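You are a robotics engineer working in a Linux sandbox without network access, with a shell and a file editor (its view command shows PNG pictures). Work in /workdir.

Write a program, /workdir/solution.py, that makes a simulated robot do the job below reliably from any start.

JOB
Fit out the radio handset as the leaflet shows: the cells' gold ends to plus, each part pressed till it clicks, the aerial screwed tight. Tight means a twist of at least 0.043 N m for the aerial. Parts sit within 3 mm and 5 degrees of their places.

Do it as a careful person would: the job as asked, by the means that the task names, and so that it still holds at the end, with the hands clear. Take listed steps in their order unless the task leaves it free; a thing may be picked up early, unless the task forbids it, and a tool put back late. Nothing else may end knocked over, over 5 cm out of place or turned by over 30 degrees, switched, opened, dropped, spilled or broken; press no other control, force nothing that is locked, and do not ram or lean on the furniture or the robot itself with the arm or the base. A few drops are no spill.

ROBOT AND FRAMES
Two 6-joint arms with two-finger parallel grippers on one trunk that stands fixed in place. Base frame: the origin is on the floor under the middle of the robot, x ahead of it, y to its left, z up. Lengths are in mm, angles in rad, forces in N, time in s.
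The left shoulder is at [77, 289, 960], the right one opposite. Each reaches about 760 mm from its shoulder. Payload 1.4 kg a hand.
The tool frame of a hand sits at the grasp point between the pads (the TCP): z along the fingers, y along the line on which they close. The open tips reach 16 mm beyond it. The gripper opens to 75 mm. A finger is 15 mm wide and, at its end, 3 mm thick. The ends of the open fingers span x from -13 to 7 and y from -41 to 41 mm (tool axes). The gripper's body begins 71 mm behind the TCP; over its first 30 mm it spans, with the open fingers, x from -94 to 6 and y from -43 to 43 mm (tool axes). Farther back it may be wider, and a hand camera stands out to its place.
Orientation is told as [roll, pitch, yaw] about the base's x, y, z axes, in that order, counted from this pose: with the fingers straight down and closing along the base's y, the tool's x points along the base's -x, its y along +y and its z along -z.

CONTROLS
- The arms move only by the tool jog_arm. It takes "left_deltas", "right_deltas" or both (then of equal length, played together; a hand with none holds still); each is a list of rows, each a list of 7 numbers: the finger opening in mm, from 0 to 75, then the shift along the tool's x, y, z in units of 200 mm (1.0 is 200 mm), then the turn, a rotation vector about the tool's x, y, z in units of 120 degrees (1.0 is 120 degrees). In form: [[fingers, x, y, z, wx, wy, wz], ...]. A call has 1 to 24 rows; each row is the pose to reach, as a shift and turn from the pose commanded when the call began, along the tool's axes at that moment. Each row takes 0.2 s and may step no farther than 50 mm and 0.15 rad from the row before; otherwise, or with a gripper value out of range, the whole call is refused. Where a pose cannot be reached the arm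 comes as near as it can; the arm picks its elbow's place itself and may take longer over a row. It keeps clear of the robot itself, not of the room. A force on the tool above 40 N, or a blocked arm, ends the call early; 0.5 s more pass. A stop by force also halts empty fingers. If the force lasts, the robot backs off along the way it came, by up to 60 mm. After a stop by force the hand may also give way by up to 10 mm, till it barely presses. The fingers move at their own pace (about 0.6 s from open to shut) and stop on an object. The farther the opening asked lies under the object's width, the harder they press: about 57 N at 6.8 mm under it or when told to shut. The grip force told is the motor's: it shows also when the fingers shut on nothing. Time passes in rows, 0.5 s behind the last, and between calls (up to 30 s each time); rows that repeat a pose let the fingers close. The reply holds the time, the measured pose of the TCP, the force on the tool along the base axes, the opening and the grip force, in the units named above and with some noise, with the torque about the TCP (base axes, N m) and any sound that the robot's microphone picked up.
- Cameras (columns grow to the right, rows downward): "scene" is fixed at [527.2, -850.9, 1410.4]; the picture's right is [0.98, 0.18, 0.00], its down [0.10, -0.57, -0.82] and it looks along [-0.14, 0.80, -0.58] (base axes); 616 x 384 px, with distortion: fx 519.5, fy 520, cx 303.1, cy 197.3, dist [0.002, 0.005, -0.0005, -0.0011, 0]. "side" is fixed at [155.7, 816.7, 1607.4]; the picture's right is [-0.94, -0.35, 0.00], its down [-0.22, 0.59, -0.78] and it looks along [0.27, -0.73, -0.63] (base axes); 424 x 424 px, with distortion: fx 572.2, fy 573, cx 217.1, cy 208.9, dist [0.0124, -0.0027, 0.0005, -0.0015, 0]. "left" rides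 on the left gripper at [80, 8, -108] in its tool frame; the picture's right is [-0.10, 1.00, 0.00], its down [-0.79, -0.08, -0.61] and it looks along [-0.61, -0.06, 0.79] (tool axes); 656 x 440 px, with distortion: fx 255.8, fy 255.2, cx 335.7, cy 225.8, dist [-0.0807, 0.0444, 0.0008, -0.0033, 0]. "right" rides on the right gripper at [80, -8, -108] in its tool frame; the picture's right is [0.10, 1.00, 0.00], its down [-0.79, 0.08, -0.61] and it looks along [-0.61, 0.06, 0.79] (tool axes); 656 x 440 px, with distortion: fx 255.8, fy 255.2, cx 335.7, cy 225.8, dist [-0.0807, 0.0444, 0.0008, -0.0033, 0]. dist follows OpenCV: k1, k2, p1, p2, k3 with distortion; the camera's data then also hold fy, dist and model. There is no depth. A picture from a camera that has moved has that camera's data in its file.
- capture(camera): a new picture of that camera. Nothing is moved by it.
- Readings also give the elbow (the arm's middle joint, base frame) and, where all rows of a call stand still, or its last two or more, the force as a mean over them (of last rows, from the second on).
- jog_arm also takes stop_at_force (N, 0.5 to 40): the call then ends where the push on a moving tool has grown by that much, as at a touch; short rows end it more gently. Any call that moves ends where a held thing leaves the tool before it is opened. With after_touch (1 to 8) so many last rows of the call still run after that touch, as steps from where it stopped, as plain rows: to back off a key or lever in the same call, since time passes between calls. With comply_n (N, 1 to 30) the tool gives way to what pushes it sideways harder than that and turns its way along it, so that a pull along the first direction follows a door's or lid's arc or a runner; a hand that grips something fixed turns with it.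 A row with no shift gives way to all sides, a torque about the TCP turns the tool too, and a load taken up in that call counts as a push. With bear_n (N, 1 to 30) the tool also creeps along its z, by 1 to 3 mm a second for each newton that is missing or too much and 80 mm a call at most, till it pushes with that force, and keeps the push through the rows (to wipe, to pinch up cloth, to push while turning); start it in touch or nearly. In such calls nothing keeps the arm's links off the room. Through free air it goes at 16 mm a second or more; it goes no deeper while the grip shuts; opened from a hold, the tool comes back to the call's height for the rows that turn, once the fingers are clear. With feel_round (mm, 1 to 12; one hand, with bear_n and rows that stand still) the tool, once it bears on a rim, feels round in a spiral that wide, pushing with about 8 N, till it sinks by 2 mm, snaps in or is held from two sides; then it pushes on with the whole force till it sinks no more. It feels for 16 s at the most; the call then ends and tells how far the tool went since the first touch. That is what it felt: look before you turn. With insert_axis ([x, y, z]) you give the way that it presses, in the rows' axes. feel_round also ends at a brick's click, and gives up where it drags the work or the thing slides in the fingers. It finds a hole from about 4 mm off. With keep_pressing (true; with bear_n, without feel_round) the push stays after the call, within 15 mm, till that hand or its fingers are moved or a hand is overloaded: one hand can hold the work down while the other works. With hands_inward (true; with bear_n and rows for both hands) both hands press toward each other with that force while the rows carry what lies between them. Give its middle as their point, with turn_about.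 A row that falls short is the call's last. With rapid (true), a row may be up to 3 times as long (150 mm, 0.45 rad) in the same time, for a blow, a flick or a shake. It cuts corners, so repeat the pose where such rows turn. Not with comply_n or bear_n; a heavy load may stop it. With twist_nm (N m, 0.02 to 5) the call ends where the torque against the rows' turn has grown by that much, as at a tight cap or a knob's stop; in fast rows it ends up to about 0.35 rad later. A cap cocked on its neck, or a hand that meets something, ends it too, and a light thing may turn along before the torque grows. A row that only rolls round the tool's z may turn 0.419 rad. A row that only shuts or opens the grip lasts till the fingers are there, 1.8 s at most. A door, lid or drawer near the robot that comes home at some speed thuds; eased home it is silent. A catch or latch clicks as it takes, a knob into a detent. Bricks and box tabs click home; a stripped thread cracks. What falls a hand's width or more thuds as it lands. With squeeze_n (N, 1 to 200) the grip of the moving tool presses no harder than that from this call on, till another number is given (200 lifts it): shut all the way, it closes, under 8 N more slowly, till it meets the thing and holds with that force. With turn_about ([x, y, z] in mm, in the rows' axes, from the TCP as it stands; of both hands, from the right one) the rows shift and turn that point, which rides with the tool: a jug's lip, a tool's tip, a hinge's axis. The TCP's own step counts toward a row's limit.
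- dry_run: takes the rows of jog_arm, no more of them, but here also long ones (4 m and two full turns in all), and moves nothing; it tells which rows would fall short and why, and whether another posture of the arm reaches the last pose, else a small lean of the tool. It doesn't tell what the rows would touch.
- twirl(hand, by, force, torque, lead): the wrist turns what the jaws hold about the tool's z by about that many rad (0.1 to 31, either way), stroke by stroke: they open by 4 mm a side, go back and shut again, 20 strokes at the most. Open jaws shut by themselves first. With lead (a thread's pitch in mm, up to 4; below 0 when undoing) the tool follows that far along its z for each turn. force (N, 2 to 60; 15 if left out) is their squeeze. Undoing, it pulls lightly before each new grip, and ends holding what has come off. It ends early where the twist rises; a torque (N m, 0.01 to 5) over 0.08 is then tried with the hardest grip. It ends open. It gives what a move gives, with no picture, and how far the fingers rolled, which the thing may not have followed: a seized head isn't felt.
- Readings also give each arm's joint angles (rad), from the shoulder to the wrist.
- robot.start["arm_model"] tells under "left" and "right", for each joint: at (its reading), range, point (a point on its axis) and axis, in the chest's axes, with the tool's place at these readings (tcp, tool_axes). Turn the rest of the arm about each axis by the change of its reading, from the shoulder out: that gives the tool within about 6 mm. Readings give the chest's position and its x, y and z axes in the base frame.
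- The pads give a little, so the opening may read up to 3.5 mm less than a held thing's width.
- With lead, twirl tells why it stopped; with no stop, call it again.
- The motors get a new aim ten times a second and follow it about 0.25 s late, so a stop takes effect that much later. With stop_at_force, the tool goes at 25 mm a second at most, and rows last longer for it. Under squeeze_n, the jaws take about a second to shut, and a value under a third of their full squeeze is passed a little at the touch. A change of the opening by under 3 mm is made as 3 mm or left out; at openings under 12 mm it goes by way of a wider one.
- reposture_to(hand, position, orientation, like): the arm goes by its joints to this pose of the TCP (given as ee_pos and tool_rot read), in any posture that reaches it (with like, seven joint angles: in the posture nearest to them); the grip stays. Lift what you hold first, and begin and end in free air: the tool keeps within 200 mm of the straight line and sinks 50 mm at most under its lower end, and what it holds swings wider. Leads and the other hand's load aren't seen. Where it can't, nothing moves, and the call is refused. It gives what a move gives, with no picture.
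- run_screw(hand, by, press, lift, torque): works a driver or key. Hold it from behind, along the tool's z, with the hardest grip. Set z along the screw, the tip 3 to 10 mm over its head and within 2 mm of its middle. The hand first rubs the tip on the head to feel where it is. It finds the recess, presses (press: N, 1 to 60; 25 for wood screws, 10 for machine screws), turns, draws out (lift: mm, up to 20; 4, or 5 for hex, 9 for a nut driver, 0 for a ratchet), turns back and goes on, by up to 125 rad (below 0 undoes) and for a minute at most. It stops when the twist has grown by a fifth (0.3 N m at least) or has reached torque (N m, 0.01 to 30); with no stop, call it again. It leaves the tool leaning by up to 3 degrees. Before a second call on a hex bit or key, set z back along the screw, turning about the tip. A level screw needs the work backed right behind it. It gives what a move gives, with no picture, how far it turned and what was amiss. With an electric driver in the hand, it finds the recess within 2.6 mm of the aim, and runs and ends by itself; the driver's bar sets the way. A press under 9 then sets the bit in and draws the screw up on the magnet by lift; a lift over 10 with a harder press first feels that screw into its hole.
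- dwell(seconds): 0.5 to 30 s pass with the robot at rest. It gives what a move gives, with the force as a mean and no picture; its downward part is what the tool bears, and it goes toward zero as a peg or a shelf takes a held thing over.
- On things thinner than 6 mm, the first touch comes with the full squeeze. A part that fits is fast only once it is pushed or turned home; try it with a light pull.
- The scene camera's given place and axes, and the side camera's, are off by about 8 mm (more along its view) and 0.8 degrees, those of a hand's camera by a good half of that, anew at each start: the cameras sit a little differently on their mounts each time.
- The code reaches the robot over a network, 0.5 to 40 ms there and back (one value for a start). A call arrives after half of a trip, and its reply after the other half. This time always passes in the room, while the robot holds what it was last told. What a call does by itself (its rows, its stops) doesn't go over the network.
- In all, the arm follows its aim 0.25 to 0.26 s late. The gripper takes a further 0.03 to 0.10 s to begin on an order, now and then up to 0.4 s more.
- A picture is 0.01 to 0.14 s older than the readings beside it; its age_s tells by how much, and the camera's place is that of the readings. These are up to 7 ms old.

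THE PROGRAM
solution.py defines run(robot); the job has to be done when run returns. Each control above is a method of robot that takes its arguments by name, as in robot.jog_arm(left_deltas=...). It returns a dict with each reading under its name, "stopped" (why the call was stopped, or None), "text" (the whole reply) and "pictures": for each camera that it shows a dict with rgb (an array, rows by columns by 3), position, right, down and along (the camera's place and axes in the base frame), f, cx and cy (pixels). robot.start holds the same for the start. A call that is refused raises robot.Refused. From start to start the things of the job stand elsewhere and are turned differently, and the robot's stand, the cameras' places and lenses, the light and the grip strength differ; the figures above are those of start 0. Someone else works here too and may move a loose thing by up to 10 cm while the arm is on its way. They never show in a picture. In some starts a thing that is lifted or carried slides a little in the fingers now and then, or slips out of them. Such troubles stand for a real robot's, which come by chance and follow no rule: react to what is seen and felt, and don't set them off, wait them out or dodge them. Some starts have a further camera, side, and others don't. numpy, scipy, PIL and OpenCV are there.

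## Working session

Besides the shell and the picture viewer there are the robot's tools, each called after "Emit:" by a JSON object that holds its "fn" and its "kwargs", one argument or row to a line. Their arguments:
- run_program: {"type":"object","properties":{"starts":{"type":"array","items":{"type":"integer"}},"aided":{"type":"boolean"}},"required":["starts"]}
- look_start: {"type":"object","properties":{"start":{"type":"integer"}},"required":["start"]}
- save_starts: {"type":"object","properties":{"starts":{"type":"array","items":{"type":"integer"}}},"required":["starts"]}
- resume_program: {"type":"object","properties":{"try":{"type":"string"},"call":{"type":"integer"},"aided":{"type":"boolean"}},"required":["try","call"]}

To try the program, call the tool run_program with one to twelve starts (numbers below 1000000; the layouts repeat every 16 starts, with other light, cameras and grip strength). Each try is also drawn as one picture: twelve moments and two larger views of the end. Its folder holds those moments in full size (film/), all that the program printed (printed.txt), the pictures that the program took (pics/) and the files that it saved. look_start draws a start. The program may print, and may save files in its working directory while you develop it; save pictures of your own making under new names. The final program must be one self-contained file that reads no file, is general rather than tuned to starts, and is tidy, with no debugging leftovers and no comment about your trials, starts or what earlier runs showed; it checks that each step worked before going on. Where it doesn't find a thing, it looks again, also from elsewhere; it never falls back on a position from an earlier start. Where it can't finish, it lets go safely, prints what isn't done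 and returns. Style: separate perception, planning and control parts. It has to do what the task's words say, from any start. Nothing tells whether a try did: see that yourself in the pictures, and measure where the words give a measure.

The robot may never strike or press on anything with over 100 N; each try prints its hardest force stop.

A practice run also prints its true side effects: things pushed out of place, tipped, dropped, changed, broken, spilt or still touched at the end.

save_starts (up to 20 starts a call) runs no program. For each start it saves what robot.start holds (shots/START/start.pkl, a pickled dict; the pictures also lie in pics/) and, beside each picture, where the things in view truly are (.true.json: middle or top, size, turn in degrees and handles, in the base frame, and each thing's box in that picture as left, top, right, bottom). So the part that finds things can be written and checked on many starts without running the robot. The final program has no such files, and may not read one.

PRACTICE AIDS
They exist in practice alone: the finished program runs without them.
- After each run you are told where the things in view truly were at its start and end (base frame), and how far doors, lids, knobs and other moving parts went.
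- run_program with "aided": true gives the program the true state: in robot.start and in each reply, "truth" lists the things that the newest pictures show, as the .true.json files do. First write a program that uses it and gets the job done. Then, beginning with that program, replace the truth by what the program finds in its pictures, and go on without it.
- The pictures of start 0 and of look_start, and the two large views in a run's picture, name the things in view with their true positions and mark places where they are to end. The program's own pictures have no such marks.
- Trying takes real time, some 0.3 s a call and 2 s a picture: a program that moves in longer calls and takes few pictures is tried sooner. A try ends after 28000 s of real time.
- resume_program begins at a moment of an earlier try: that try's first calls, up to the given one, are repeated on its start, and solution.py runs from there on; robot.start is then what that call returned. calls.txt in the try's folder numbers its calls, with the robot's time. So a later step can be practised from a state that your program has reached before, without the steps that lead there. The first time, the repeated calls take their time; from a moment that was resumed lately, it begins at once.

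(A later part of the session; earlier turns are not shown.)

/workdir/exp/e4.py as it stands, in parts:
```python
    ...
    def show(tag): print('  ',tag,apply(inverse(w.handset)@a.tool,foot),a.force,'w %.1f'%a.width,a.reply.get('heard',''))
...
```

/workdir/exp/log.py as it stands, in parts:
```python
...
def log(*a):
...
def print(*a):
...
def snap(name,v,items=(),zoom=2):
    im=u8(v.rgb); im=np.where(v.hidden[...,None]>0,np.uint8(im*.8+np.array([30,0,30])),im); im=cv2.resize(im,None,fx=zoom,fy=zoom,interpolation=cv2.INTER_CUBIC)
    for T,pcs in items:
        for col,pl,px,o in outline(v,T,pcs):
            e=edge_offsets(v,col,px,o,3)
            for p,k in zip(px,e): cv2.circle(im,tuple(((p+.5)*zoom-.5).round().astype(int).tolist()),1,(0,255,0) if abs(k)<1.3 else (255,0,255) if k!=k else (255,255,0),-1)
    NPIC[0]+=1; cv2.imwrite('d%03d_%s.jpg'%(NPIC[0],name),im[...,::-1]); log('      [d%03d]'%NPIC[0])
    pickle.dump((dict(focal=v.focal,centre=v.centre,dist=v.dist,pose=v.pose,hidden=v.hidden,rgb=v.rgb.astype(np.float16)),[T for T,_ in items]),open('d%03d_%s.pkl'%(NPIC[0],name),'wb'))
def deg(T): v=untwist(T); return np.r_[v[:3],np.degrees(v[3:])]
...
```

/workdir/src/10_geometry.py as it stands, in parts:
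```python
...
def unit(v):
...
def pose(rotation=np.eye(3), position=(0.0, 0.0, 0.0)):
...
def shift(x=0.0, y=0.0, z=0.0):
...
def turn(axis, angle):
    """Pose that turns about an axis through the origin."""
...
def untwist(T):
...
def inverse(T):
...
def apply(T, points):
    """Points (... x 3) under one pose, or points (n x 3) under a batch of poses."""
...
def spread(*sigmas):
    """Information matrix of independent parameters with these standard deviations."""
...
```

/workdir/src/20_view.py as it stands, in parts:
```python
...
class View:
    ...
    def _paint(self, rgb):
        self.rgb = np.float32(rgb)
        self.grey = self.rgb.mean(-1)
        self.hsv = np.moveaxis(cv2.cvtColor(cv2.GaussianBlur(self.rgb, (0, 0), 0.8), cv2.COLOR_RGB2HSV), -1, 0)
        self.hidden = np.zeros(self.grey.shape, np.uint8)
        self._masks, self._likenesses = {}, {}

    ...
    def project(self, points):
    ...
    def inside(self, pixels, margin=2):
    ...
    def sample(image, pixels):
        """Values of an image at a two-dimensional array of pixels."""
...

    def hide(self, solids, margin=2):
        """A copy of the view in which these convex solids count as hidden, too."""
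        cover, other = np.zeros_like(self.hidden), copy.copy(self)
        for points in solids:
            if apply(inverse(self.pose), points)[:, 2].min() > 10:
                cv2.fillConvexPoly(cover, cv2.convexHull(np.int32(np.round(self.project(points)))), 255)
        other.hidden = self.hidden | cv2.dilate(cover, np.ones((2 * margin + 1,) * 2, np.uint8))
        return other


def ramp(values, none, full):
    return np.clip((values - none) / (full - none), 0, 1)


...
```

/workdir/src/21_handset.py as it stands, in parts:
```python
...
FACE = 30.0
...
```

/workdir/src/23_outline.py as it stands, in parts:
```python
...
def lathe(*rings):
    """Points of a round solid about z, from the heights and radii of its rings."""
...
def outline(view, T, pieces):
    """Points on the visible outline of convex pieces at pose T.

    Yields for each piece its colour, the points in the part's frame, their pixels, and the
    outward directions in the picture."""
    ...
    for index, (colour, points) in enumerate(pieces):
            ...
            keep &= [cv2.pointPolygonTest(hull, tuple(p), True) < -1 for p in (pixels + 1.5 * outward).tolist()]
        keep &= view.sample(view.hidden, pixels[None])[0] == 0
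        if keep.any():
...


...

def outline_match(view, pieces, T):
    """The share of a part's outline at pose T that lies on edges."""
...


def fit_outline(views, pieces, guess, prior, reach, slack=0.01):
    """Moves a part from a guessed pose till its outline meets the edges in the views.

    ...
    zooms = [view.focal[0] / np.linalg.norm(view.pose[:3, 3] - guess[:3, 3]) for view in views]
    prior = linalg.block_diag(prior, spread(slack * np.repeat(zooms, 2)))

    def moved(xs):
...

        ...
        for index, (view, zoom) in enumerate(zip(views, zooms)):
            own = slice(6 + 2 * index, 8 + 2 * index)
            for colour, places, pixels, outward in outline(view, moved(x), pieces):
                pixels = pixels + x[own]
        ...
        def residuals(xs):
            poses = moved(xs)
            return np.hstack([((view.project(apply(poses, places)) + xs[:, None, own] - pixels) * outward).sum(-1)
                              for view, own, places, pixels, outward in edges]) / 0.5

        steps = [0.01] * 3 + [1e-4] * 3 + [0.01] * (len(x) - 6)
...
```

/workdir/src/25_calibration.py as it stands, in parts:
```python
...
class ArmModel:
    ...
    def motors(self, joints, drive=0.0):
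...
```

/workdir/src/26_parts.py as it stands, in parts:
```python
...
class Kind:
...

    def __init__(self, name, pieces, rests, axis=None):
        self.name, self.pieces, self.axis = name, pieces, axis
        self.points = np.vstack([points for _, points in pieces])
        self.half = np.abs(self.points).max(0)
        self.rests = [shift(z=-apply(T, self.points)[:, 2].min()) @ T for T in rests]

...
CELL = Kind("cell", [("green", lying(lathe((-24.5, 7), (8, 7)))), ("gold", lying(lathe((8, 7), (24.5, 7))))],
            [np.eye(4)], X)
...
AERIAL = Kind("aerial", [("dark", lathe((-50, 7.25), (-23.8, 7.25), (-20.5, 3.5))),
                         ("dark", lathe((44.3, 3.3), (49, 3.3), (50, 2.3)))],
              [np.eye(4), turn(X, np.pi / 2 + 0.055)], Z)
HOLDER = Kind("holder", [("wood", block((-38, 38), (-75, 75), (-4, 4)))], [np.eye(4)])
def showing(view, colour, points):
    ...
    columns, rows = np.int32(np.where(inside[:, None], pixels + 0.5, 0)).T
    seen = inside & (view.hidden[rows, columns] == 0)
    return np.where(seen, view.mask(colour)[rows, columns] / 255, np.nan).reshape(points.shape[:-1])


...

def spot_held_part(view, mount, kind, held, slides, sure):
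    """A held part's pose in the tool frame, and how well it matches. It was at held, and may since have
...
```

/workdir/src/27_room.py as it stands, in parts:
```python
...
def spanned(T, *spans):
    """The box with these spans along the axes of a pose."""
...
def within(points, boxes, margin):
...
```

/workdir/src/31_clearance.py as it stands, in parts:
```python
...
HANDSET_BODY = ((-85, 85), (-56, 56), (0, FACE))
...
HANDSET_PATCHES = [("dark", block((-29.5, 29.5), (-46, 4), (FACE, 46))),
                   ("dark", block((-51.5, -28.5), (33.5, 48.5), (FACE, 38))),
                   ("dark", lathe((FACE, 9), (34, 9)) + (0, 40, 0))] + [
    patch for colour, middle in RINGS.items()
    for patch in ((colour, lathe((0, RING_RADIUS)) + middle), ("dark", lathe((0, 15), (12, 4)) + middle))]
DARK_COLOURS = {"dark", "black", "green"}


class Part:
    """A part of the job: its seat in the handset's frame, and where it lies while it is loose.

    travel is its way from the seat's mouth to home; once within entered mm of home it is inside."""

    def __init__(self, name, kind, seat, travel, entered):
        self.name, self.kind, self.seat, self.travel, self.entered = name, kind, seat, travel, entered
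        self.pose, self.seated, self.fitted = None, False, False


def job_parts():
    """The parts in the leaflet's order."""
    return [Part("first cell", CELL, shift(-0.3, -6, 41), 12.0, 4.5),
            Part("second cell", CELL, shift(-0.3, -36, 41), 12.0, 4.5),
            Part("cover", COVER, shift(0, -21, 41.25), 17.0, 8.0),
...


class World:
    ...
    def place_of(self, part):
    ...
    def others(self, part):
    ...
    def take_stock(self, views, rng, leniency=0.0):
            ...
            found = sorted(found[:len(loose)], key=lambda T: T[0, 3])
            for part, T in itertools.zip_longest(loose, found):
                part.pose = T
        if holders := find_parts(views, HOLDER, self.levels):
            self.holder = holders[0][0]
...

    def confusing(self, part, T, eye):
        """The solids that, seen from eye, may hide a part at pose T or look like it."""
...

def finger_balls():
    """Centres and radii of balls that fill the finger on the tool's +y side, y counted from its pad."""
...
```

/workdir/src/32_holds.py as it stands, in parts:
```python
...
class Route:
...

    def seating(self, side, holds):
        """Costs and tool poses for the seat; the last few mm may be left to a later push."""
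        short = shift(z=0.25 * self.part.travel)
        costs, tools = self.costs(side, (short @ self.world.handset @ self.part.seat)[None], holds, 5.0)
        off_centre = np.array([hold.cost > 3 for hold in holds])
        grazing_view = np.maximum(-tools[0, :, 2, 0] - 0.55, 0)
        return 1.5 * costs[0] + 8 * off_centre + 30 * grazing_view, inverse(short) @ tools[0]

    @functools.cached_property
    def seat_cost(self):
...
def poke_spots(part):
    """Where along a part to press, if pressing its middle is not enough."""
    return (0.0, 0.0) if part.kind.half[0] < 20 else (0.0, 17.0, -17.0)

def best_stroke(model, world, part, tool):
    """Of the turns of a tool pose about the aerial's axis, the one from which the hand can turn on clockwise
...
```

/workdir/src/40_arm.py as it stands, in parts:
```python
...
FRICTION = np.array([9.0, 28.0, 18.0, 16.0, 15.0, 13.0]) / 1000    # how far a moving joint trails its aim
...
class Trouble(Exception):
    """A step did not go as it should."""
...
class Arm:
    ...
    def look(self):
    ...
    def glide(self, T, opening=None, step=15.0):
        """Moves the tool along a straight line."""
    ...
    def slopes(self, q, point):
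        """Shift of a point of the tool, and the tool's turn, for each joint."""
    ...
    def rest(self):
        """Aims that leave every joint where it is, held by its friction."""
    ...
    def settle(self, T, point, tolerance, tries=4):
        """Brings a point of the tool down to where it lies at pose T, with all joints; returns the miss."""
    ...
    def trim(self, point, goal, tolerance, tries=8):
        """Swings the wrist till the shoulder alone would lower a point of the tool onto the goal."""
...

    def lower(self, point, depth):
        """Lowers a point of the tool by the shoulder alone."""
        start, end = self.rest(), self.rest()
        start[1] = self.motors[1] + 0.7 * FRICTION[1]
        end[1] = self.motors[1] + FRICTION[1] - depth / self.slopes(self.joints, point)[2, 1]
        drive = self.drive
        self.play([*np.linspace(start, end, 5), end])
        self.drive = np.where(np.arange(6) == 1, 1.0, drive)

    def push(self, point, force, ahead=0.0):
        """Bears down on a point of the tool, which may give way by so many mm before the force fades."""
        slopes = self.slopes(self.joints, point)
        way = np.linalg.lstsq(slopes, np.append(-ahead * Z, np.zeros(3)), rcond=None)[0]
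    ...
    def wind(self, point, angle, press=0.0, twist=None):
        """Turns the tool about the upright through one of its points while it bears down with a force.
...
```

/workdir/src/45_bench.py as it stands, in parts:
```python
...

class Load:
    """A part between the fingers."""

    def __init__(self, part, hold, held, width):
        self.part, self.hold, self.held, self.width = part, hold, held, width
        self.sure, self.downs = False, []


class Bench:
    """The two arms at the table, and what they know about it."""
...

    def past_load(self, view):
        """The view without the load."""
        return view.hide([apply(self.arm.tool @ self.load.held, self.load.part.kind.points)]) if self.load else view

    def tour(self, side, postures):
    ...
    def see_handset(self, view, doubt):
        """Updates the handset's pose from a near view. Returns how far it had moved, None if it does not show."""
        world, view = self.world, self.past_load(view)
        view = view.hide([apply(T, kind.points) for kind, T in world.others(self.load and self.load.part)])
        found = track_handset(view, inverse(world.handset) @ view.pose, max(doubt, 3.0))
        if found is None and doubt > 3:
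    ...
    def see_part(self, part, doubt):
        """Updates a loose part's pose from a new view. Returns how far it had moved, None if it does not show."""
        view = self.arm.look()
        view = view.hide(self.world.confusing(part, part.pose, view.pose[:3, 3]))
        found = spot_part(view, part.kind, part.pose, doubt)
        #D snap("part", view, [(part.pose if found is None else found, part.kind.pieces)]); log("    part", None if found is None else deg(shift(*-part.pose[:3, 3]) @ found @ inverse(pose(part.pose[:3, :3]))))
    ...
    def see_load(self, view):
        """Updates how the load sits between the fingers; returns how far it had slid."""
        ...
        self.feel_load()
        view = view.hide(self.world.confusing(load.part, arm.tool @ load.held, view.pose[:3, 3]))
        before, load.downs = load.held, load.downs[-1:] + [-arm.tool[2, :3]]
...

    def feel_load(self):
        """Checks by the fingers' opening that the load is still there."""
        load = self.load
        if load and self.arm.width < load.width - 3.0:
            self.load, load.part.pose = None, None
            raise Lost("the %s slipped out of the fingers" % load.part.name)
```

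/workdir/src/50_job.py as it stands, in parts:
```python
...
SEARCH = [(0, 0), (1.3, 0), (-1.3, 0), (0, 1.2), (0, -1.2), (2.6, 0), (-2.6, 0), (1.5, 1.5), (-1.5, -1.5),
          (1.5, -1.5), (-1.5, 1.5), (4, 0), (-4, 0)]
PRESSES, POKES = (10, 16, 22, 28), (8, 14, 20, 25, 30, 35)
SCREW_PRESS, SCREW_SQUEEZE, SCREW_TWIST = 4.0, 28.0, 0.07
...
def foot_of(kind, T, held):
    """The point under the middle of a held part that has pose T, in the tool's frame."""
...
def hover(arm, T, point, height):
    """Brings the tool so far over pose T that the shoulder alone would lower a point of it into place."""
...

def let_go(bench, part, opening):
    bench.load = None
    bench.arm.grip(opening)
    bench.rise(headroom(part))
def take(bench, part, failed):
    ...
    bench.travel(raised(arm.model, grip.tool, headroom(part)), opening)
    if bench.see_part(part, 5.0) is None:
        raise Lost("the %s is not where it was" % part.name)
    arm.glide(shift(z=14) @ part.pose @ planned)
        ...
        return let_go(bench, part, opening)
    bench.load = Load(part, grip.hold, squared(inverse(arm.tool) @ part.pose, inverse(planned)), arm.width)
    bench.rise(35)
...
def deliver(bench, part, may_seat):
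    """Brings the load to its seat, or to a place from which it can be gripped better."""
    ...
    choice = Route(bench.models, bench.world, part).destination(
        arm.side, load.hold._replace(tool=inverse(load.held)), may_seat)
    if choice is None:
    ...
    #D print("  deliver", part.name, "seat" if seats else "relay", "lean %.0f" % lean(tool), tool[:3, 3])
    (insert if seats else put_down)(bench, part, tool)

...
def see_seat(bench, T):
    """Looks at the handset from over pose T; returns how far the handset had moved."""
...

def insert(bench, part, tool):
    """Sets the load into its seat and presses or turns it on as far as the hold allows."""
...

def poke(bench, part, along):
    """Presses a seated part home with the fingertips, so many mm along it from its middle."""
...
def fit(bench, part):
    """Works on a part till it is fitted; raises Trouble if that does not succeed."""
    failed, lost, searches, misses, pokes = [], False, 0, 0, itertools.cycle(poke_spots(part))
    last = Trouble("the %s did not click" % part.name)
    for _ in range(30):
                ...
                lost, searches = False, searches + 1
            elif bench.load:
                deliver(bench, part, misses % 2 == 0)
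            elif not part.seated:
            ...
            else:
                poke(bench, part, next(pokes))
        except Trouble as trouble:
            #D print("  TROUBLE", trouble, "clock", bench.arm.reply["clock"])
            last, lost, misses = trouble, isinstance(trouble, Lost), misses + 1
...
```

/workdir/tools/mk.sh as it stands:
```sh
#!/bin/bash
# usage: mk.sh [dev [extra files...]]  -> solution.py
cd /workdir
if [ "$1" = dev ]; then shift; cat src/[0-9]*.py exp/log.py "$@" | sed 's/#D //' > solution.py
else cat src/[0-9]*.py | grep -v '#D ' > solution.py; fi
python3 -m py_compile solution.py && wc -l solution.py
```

View /workdir/tmp/a.png

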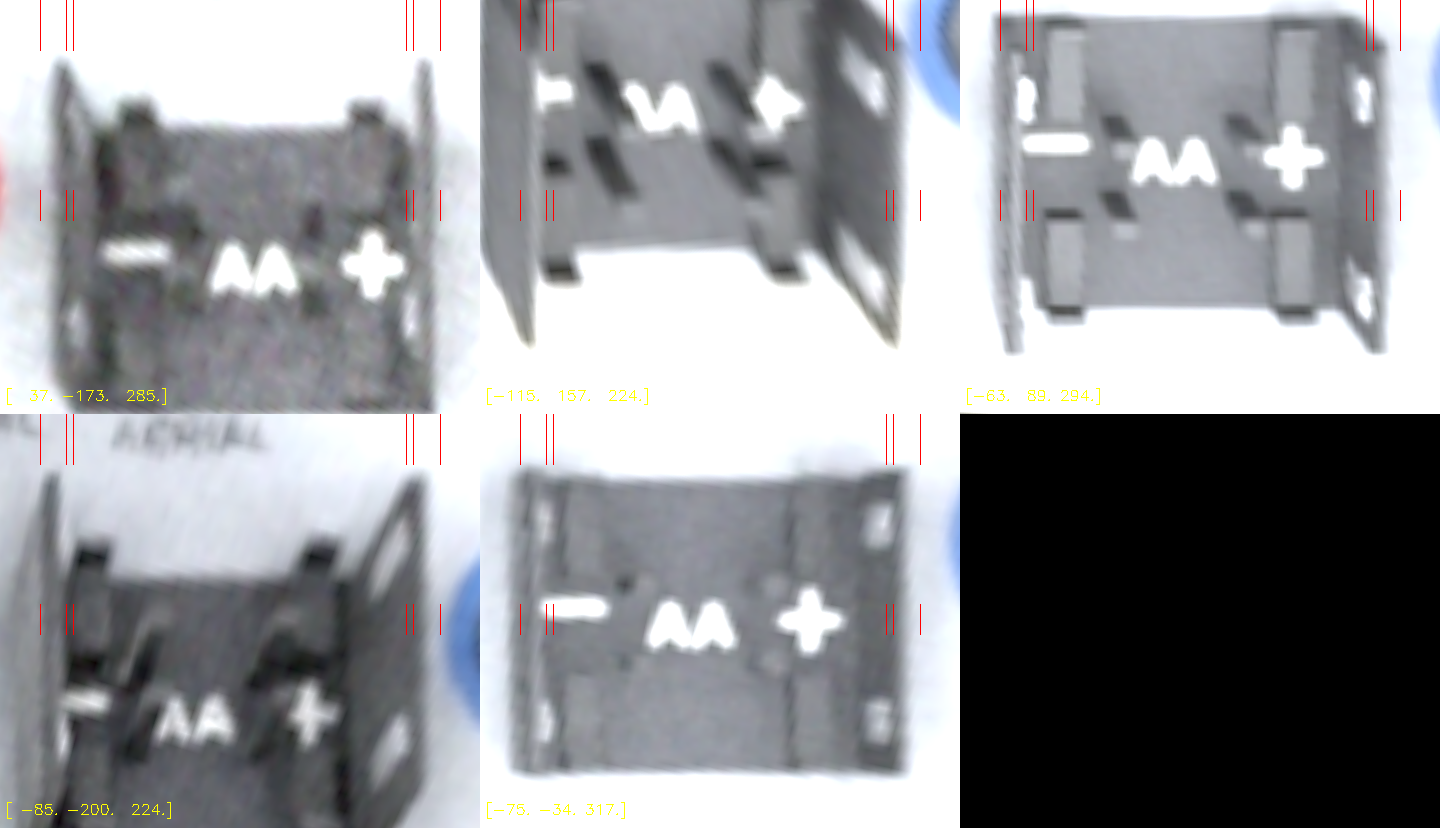

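```bash
cd /workdir; cat > tools/ed.py <<'EOF'
def sub(f,a,b,n=1):
    f='/workdir/src/'+f; s=open(f).read(); assert s.count(a)>=1,(f,a); open(f,'w').write(s.replace(a,b) if n==0 else s.replace(a,b,n))
def between(f,a,b,new):
    f='/workdir/src/'+f; s=open(f).read(); i=s.index(a); j=s.index(b,i+len(a)) if b else len(s); open(f,'w').write(s[:i]+new+s[j:])
EOF
python3 - <<'EOF'
exec(open('/workdir/tools/ed.py').read())
sub('20_view.py','''        self.hidden = np.zeros(self.grey.shape, np.uint8)
''','''        self.hidden, self.lookalikes = np.zeros(self.grey.shape, np.uint8), {}
''')
between('20_view.py','    def hide(self','def ramp','''    def covered_by(self, solids):
        """255 where these convex solids show, or nearly."""
        cover = np.zeros_like(self.hidden)
        for points in solids:
            if apply(inverse(self.pose), points)[:, 2].min() > 10:
                cv2.fillConvexPoly(cover, cv2.convexHull(np.int32(np.round(self.project(points)))), 255)
        return cv2.dilate(cover, np.ones((5, 5), np.uint8))

    def hide(self, solids, lookalikes=()):
        """A copy of the view that is blind where these solids are, and blind to a colour where its lookalikes are."""
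        other = copy.copy(self)
        other.hidden = self.hidden | self.covered_by(solids)
        other.lookalikes = {colour: self.covered_by(alike) for colour, alike in lookalikes}
        return other

    def blind_to(self, colour):
        return self.hidden | self.lookalikes[colour] if colour in self.lookalikes else self.hidden


''')
sub('23_outline.py','view.sample(view.hidden, pixels[None])','view.sample(view.blind_to(colour), pixels[None])')
between('23_outline.py','def outline_match','def fit_outline','')
sub('23_outline.py','''    prior = linalg.block_diag(prior, spread(slack * np.repeat(zooms, 2)))
''','''    # each view has a shift of its own, and a swelling of its outlines
    prior = linalg.block_diag(prior, spread(*[(slack * zoom, slack * zoom, 0.4) for zoom in zooms]))
''')
sub('23_outline.py','''            own = slice(6 + 2 * index, 8 + 2 * index)
''','''            own = slice(6 + 3 * index, 8 + 3 * index)
''')
sub('23_outline.py','''            return np.hstack([((view.project(apply(poses, places)) + xs[:, None, own] - pixels) * outward).sum(-1)
                              for view, own, places, pixels, outward in edges]) / 0.5
''','''            return np.hstack([((view.project(apply(poses, places)) + xs[:, None, own] - pixels) * outward).sum(-1)
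                              + xs[:, None, own.stop] for view, own, places, pixels, outward in edges]) / 0.5
''')
sub('26_parts.py','(view.hidden[rows, columns] == 0)','(view.blind_to(colour)[rows, columns] == 0)')
sub('26_parts.py','''    def __init__(self, name, pieces, rests, axis=None):
        self.name, self.pieces, self.axis = name, pieces, axis
        self.points = np.vstack([points for _, points in pieces])
''','''    def __init__(self, name, pieces, rests, axis=None, links=()):
        self.name, self.pieces, self.axis = name, pieces, axis
        self.solids = [points for _, points in pieces] + list(links)
        self.points = np.vstack([points for _, points in pieces])
''')
sub('26_parts.py','''[np.eye(4), turn(X, np.pi / 2 + 0.055)], Z)''','''[np.eye(4), turn(X, np.pi / 2 + 0.055)], Z, [lathe((-21, 3.3), (45, 3.3))])''')
between('26_parts.py','def spot_held_part',None,'''def spot_held_part(view, mount, kind, held, slides):
    """A held part's pose in the tool frame, and whether it has slipped; None if it does not show. It is taken to
    sit about at held unless it fits far better after a slide in these directions or a swing between the pads."""
    view = copy.copy(view)
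    view.pose = mount
    play = np.diag(np.square([0.6, 0.4, 0.6, 0.01, 0.015, 0.01]))
    slips = np.array([np.append(2.5 * slide * (1, 0, 1), np.zeros(3)) for slide in slides]
                     + [0.05 * np.append(np.cross(Y, held[:3, 3] - 10 * Z), Y)])
    T, match, _ = fit_outline([view], kind.pieces, held, np.linalg.inv(play), 2.0)
    fits = [(match, T, False)]
    for reach in (3.0, 7.0, 12.0):
        T, match, _ = fit_outline([view], kind.pieces, held, np.linalg.inv(play + slips.T @ slips), reach)
        fits.append((match - 0.15 - 0.01 * np.linalg.norm((T - held)[:3, 3]), T, True))
    match, T, slipped = max(fits, key=operator.itemgetter(0))
    #D log("      fits", [round(float(f[0]), 2) for f in fits])
    return (T, slipped) if match > 0.35 else None


''')
between('31_clearance.py','    def confusing(','def finger_balls','''    def isolate(self, view, part, T):
        """The view, blind to the solids that may hide a part at pose T or look like it."""
        solids = [(colour, apply(self.handset, points)) for colour, points in HANDSET_PATCHES]
        solids += [(colour, apply(place, points)) for kind, place in self.others(part)
                   for (colour, _), points in zip(itertools.cycle(kind.pieces), kind.solids)]
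        eye, foot = view.pose[:3, 3], part.kind.foot(T)
        before = [points for _, points in solids if points[:, 2].max() > foot
                  and np.linalg.norm(points.mean(0) - eye) < np.linalg.norm(T[:3, 3] - eye)]
        return view.hide(before, [(own, [points for colour, points in solids if colour == own or {own, colour} <= DARKS])
                                  for own, _ in part.kind.pieces])

    def on_handset(self, T):
        return bool(within(T[:3, 3], [spanned(self.handset, *HANDSET_BODY[:2], (FACE, 150))], 0.0))


''')
sub('31_clearance.py','DARK_COLOURS','DARKS')
between('31_clearance.py','class Part:','def job_parts','''class Part:
    """A part of the job: its seat in the handset's frame, and where it lies while it is loose.

    travel is its way from the seat's mouth to home; once within entered mm of home it is inside. The hand has
    to be able to bring it to one of its stops: cells go in aslant, and a push does the last few mm."""

    def __init__(self, name, kind, seat, travel, entered):
        self.name, self.kind, self.seat, self.travel, self.entered = name, kind, seat, travel, entered
        self.stops = (shift(z=6.6) @ seat @ turn(Y, np.array([0.245, -0.245])) if kind is CELL
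                      else shift(z=0.25 * travel) @ seat[None])
        self.pose, self.seated, self.fitted, self.pokes = None, False, False, []


''')
sub('31_clearance.py','''            for part, T in itertools.zip_longest(loose, found):
                part.pose = T
''','''            found += [part.pose for part in loose if part.pose is not None and self.on_handset(part.pose)]
            for part, T in zip(loose, found + [None] * len(loose)):
                part.pose = T
''')
between('32_holds.py','    def seating(','    @functools','''    def seating(self, side, holds):
        """For each hold the cost of bringing the part to its best stop, and the tool's pose there."""
        costs, tools = self.costs(side, self.world.handset @ self.part.stops, holds, 5.0)
        off_centre = np.array([hold.cost > 3 for hold in holds])
        grazing_view = np.maximum(-tools[..., 2, 0] - 0.55, 0)
        costs = 1.5 * costs + 8 * off_centre + 30 * grazing_view
        return costs.min(0), tools[costs.argmin(0), np.arange(len(holds))]

''')
sub('32_holds.py','''    return (0.0, 0.0) if part.kind.half[0] < 20 else (0.0, 17.0, -17.0)''','''    return [0.0, 0.0] if part.kind.half[0] < 20 else [0.0, 17.0, -17.0]''')
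between('40_arm.py','    def lower(','    def push(','''    def lower(self, point, depth):
        """Lowers a point of the tool by the shoulder alone."""
        slope, drive, start = -self.slopes(self.joints, point)[2, 1], self.drive, self.rest()
        start[1] = self.motors[1] + 0.6 * FRICTION[1]
        goal, end = self.motors[1] + depth / slope, start + np.eye(6)[1] * (depth / slope + 0.2 * FRICTION[1])
        self.play([*np.linspace(start, end, 4), end])
        for _ in range(2):
            if (goal - self.motors[1]) * slope > 0.8:
                self.play([self.aim + np.eye(6)[1] * (goal - self.motors[1])] * 2)
        self.drive = np.where(np.arange(6) == 1, 1.0, drive)

''')
between('45_bench.py','class Load:','class Bench','''class Load:
    """A part between the fingers; held is its pose in the tool's frame."""

    def __init__(self, part, hold, held, width, known):
        self.part, self.hold, self.held, self.width, self.known = part, hold, held, width, known
        self.anchor, self.downs = held, []


''')
sub('45_bench.py','''        return view.hide([apply(self.arm.tool @ self.load.held, self.load.part.kind.points)]) if self.load else view
''','''        load = self.load
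        return view.hide([apply(self.arm.tool @ load.held, solid) for solid in load.part.kind.solids]) if load else view
''')
sub('45_bench.py','''        view = view.hide([apply(T, kind.points) for kind, T in world.others(self.load and self.load.part)])
''','''        others = world.others(self.load and self.load.part)
        view = view.hide([apply(T, solid) for kind, T in others for solid in kind.solids])
''')
sub('45_bench.py','''        view = self.arm.look()
        view = view.hide(self.world.confusing(part, part.pose, view.pose[:3, 3]))
''','''        view = self.world.isolate(self.arm.look(), part, part.pose)
''')
between('45_bench.py','        view = view.hide(self.world.confusing(load','    def feel_load','''        view = self.world.isolate(view, load.part, arm.tool @ load.held)
        before, load.downs = load.held, load.downs[-1:] + [-arm.tool[2, :3]]
        if found := spot_held_part(view, arm.model.mount, load.part.kind, load.anchor, load.downs):
            load.held, load.anchor = found[0], found[0] if found[1] else load.anchor
        #D snap("held", view, [(arm.tool @ load.held, load.part.kind.pieces)]); log("    held", found and found[1], (load.held - before)[:3, 3], np.degrees(untwist(load.held @ inverse(before))[3:]), "w %.1f" % arm.width)
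        return np.linalg.norm((load.held - before)[:3, 3])

''')
sub('50_job.py','''    if bench.see_part(part, 5.0) is None:
''','''    known = not world.on_handset(part.pose)
    if bench.see_part(part, 5.0) is None and known:
''')
sub('50_job.py','''        let_go(bench, part, opening)
        raise Trouble("the fingers''','''        let_go(bench, part, opening)
        part.pose = part.pose if known else None
        raise Trouble("the fingers''')
sub('50_job.py',''' inverse(planned)), arm.width)''',''' inverse(planned)), arm.width, known)''')
sub('50_job.py','''inverse(load.held)), may_seat)''','''inverse(load.held)), may_seat and load.known)''')
sub('50_job.py','''    (insert if seats else put_down)(bench, part, tool)''','''    (put_down if not seats else lay_in if part.kind is CELL else insert)(bench, part, tool)''')
between('50_job.py','def insert(','def poke(','''def line_up(bench, place):
    """Brings the load close over a place, given in the handset's frame, and looks at both from there.
    Returns the point under the load's middle."""
    arm, load = bench.arm, bench.load
    for _ in range(2):
        hover(arm, bench.tool_for(place), foot_of(load.part.kind, place, load.held), 3.0)
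        view = arm.look()
        if bench.see_load(view) + (bench.see_handset(view, 1.5) or 0.0) < 2.0:
            break
    return foot_of(load.part.kind, place, load.held)


def lay_in(bench, part, tool):
    """Lays a cell in aslant and slides its low end against the bay's wall, so that the other end drops in."""
    arm, load = bench.arm, bench.load
    stop = inverse(bench.world.handset) @ tool @ load.held
    low_end = -np.sign(stop[2, 0])
    if see_seat(bench, shift(z=8) @ tool) > 12:
        return
    arm.glide(bench.tool_for(shift(-3.5 * low_end, 0, 26) @ stop))
    foot = line_up(bench, shift(-3.5 * low_end, 0, 14) @ stop)
    arm.settle(bench.tool_for(shift(-3.5 * low_end, 0, 5) @ stop), foot, 1.5)
    #D show = lambda tag: log("   ", tag, deg(shift(*-stop[:3, 3]) @ inverse(bench.world.handset) @ arm.tool @ load.held @ inverse(pose(stop[:3, :3]))), arm.force, "w %.1f" % arm.width, arm.reply.get("heard", "")); show("in %d" % low_end)
    for height in (3.5, -2.0):
        arm.glide(bench.tool_for(shift(4.5 * low_end, 0, height) @ stop), step=3.0)
        #D show(height)
    bench.feel_load()
    part.seated, part.pokes = True, poke_spots(part)
    let_go(bench, part, load.hold.width + 6)


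def insert(bench, part, tool):
    """Sets the load into its seat and presses or turns it on as far as the hold allows."""
    arm, load, world, first_turn = bench.arm, bench.load, bench.world, 0.0
    if part.kind is AERIAL:
        tool, first_turn, _ = best_stroke(arm.model, world, part, tool)
    seat = pose((inverse(world.handset) @ tool @ load.held)[:3, :3], part.seat[:3, 3])
    if see_seat(bench, shift(z=part.travel) @ tool) > 12:
        return

    def height():
        return (inverse(world.handset) @ arm.tool @ load.held - seat)[2, 3]

    clicks = arm.clicks
    sight = unit((seat - inverse(world.handset) @ tool @ arm.model.mount)[:3, 3] * (1, 1, 0))
    for along, across in SEARCH:
        mouth = pose(position=along * sight + across * np.cross(Z, sight) + part.travel * Z) @ seat
        arm.glide(bench.tool_for(shift(z=14) @ mouth))
        foot = line_up(bench, mouth)
        goal = apply(bench.tool_for(mouth), foot)
        arm.trim(foot, goal, 0.35)
        #D show = lambda tag: log("   ", tag, deg(shift(*-seat[:3, 3]) @ inverse(world.handset) @ arm.tool @ load.held @ inverse(pose(seat[:3, :3]))), arm.force, "w %.1f" % arm.width, arm.reply.get("heard", "")); show("trimmed")
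        arm.lower(foot, apply(arm.tool, foot)[2] - goal[2] + 2.5)
        #D show("lowered")
        arm.glide(shift(z=-2 - height()) @ arm.tool, step=4.0)
        #D show("sunk"); print("    try", along, across, "height %.1f" % height())
        bench.feel_load()
        if height() < part.entered or arm.clicks > clicks:
            break
    else:
        raise Trouble("the %s does not enter its seat" % part.name)
    bench.load, part.seated, part.pokes = None, True, poke_spots(part)
    if part.kind is AERIAL:
        arm.wind(foot, -first_turn, SCREW_PRESS)
    else:
        for force in PRESSES:
            if arm.clicks == clicks:
                arm.push(foot, force, np.clip(height(), 0, 5))
                #D show(force)
        part.fitted = arm.clicks > clicks
    arm.push(foot, 0)
    let_go(bench, part, load.hold.width + 6)


''')
sub('45_bench.py','''    def past_load(''','''    def tool_for(self, place):
        """The tool's pose that brings the load to a place given in the handset's frame."""
        return self.world.handset @ place @ inverse(self.load.held)

    def past_load(''')
sub('50_job.py','''    failed, lost, searches, misses, pokes = [], False, 0, 0, itertools.cycle(poke_spots(part))
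''','''    failed, lost, searches, misses = [], False, 0, 0
''')
sub('50_job.py','''            else:
                poke(bench, part, next(pokes))
''','''            elif part.pokes:
                poke(bench, part, part.pokes.pop(0))
            else:
                part.seated, part.pose = False, shift(z=part.entered) @ bench.world.place_of(part)
                #D print("  TROUBLE: takes it out again")
''')
sub('50_job.py','''            elif bench.load:
                deliver(bench, part, misses % 2 == 0)''','''            elif bench.load:
                deliver(bench, part, misses % 2 == 0)''')
EOF
sed -i 's/^    im=u8(v.rgb); im=np.where(v.hidden\[...,None\]>0/    im=u8(v.rgb); im=np.where(v.hidden[...,None]>0/' exp/log.py; tools/mk.sh dev
```

```text
2171 solution.py
```

Emit:
{"fn": "run_program", "kwargs": {
  "starts": [0]
}}

```text
start 0: the program ran to its end; ended at 1295 s after 616 calls; force stops 0; side effects: none; picture: runs/030_start0/film.png
truly, at the start (base frame, mm): radio handset middle [512.0, -40.0, 767.0], turned -15.0 degrees; green cell middle [528.0, -178.0, 747.0], turned 19.0 degrees; green cell middle [544.0, -258.0, 747.0], turned -81.0 degrees; cell cover middle [456.0, 128.0, 752.0], turned 62.0 degrees; crystal middle [372.0, -50.0, 744.0], turned 130.0 degrees; red stick knob middle [329.0, 32.0, 750.0], turned 69.0 degrees; blue stick knob middle [362.0, 156.0, 750.0], turned 93.0 degrees; aerial middle [482.0, -198.0, 798.0], turned -77.0 degrees; yellow two-by-two sloped brick middle [405.0, -465.0, 752.0], turned 87.0 degrees; black two-by-two sloped brick middle [405.0, -375.0, 752.0], turned 94.0 degrees; red two-by-two sloped brick middle [480.0, -465.0, 752.0], turned 92.0 degrees; toy wheel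 middle [485.0, -561.0, 754.0], turned to 0.0 degrees (shut 0.0, open 360.0); black two-by-two sloped brick middle [480.0, -375.0, 752.0], turned 97.0 degrees; dark grey wheeled base middle [525.0, -610.0, 758.0], turned -90.0 degrees; grey two-by-four building plate middle [555.0, -465.0, 745.0], turned -82.0 degrees; toy wheel middle [565.0, -561.0, 754.0], turned to 0.0 degrees (shut 0.0, open 360.0)
truly, at the end (base frame, mm): radio handset middle [510.0, -37.0, 767.0], turned -16.0 degrees; green cell middle [508.0, -42.0, 781.0], turned -16.0 degrees; green cell middle [500.0, -71.0, 781.0], turned -18.0 degrees; cell cover middle [504.0, -57.0, 782.0], turned -16.0 degrees; crystal middle [482.0, 14.0, 782.0], turned 164.0 degrees; red stick knob middle [450.0, -28.0, 794.0], turned 37.0 degrees; blue stick knob middle [566.0, -60.0, 794.0], turned 76.0 degrees; aerial middle [521.0, 2.0, 826.0], turned -138.0 degrees; black two-by-two sloped brick middle [405.0, -375.0, 752.0], turned 94.0 degrees; cell holder middle [428.0, -210.0, 750.0], turned -77.0 degrees; black two-by-two sloped brick middle [480.0, -375.0, 752.0], turned 97.0 degrees; yellow two-by-two sloped brick middle [405.0, -465.0, 752.0], turned 87.0 degrees; red two-by-two sloped brick middle [480.0, -465.0, 752.0], turned 92.0 degrees; red two-by-two sloped brick middle [555.0, -375.0, 752.0], turned -90.0 degrees; grey two-by-four building plate middle [555.0, -465.0, 745.0], turned -82.0 degrees
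truly, parts that move: toy wheel turns from 0 (shut) to 360 (open) degrees: 0 at the start, 0 to 0 on the way, 0 at the end; toy wheel turns from 0 (shut) to 360 (open) degrees: 0 at the start, 0 to 0 on the way, 0 at the end; toy wheel turns from 0 (shut) to 360 (open) degrees: 0 at the start, 0 to 0 on the way, 0 at the end
  TROUBLE the first cell is not where it was clock 161.7
  look round 0
  TROUBLE the first cell is not where it was clock 228.3
  look round 1
The handset is fitted out.
```

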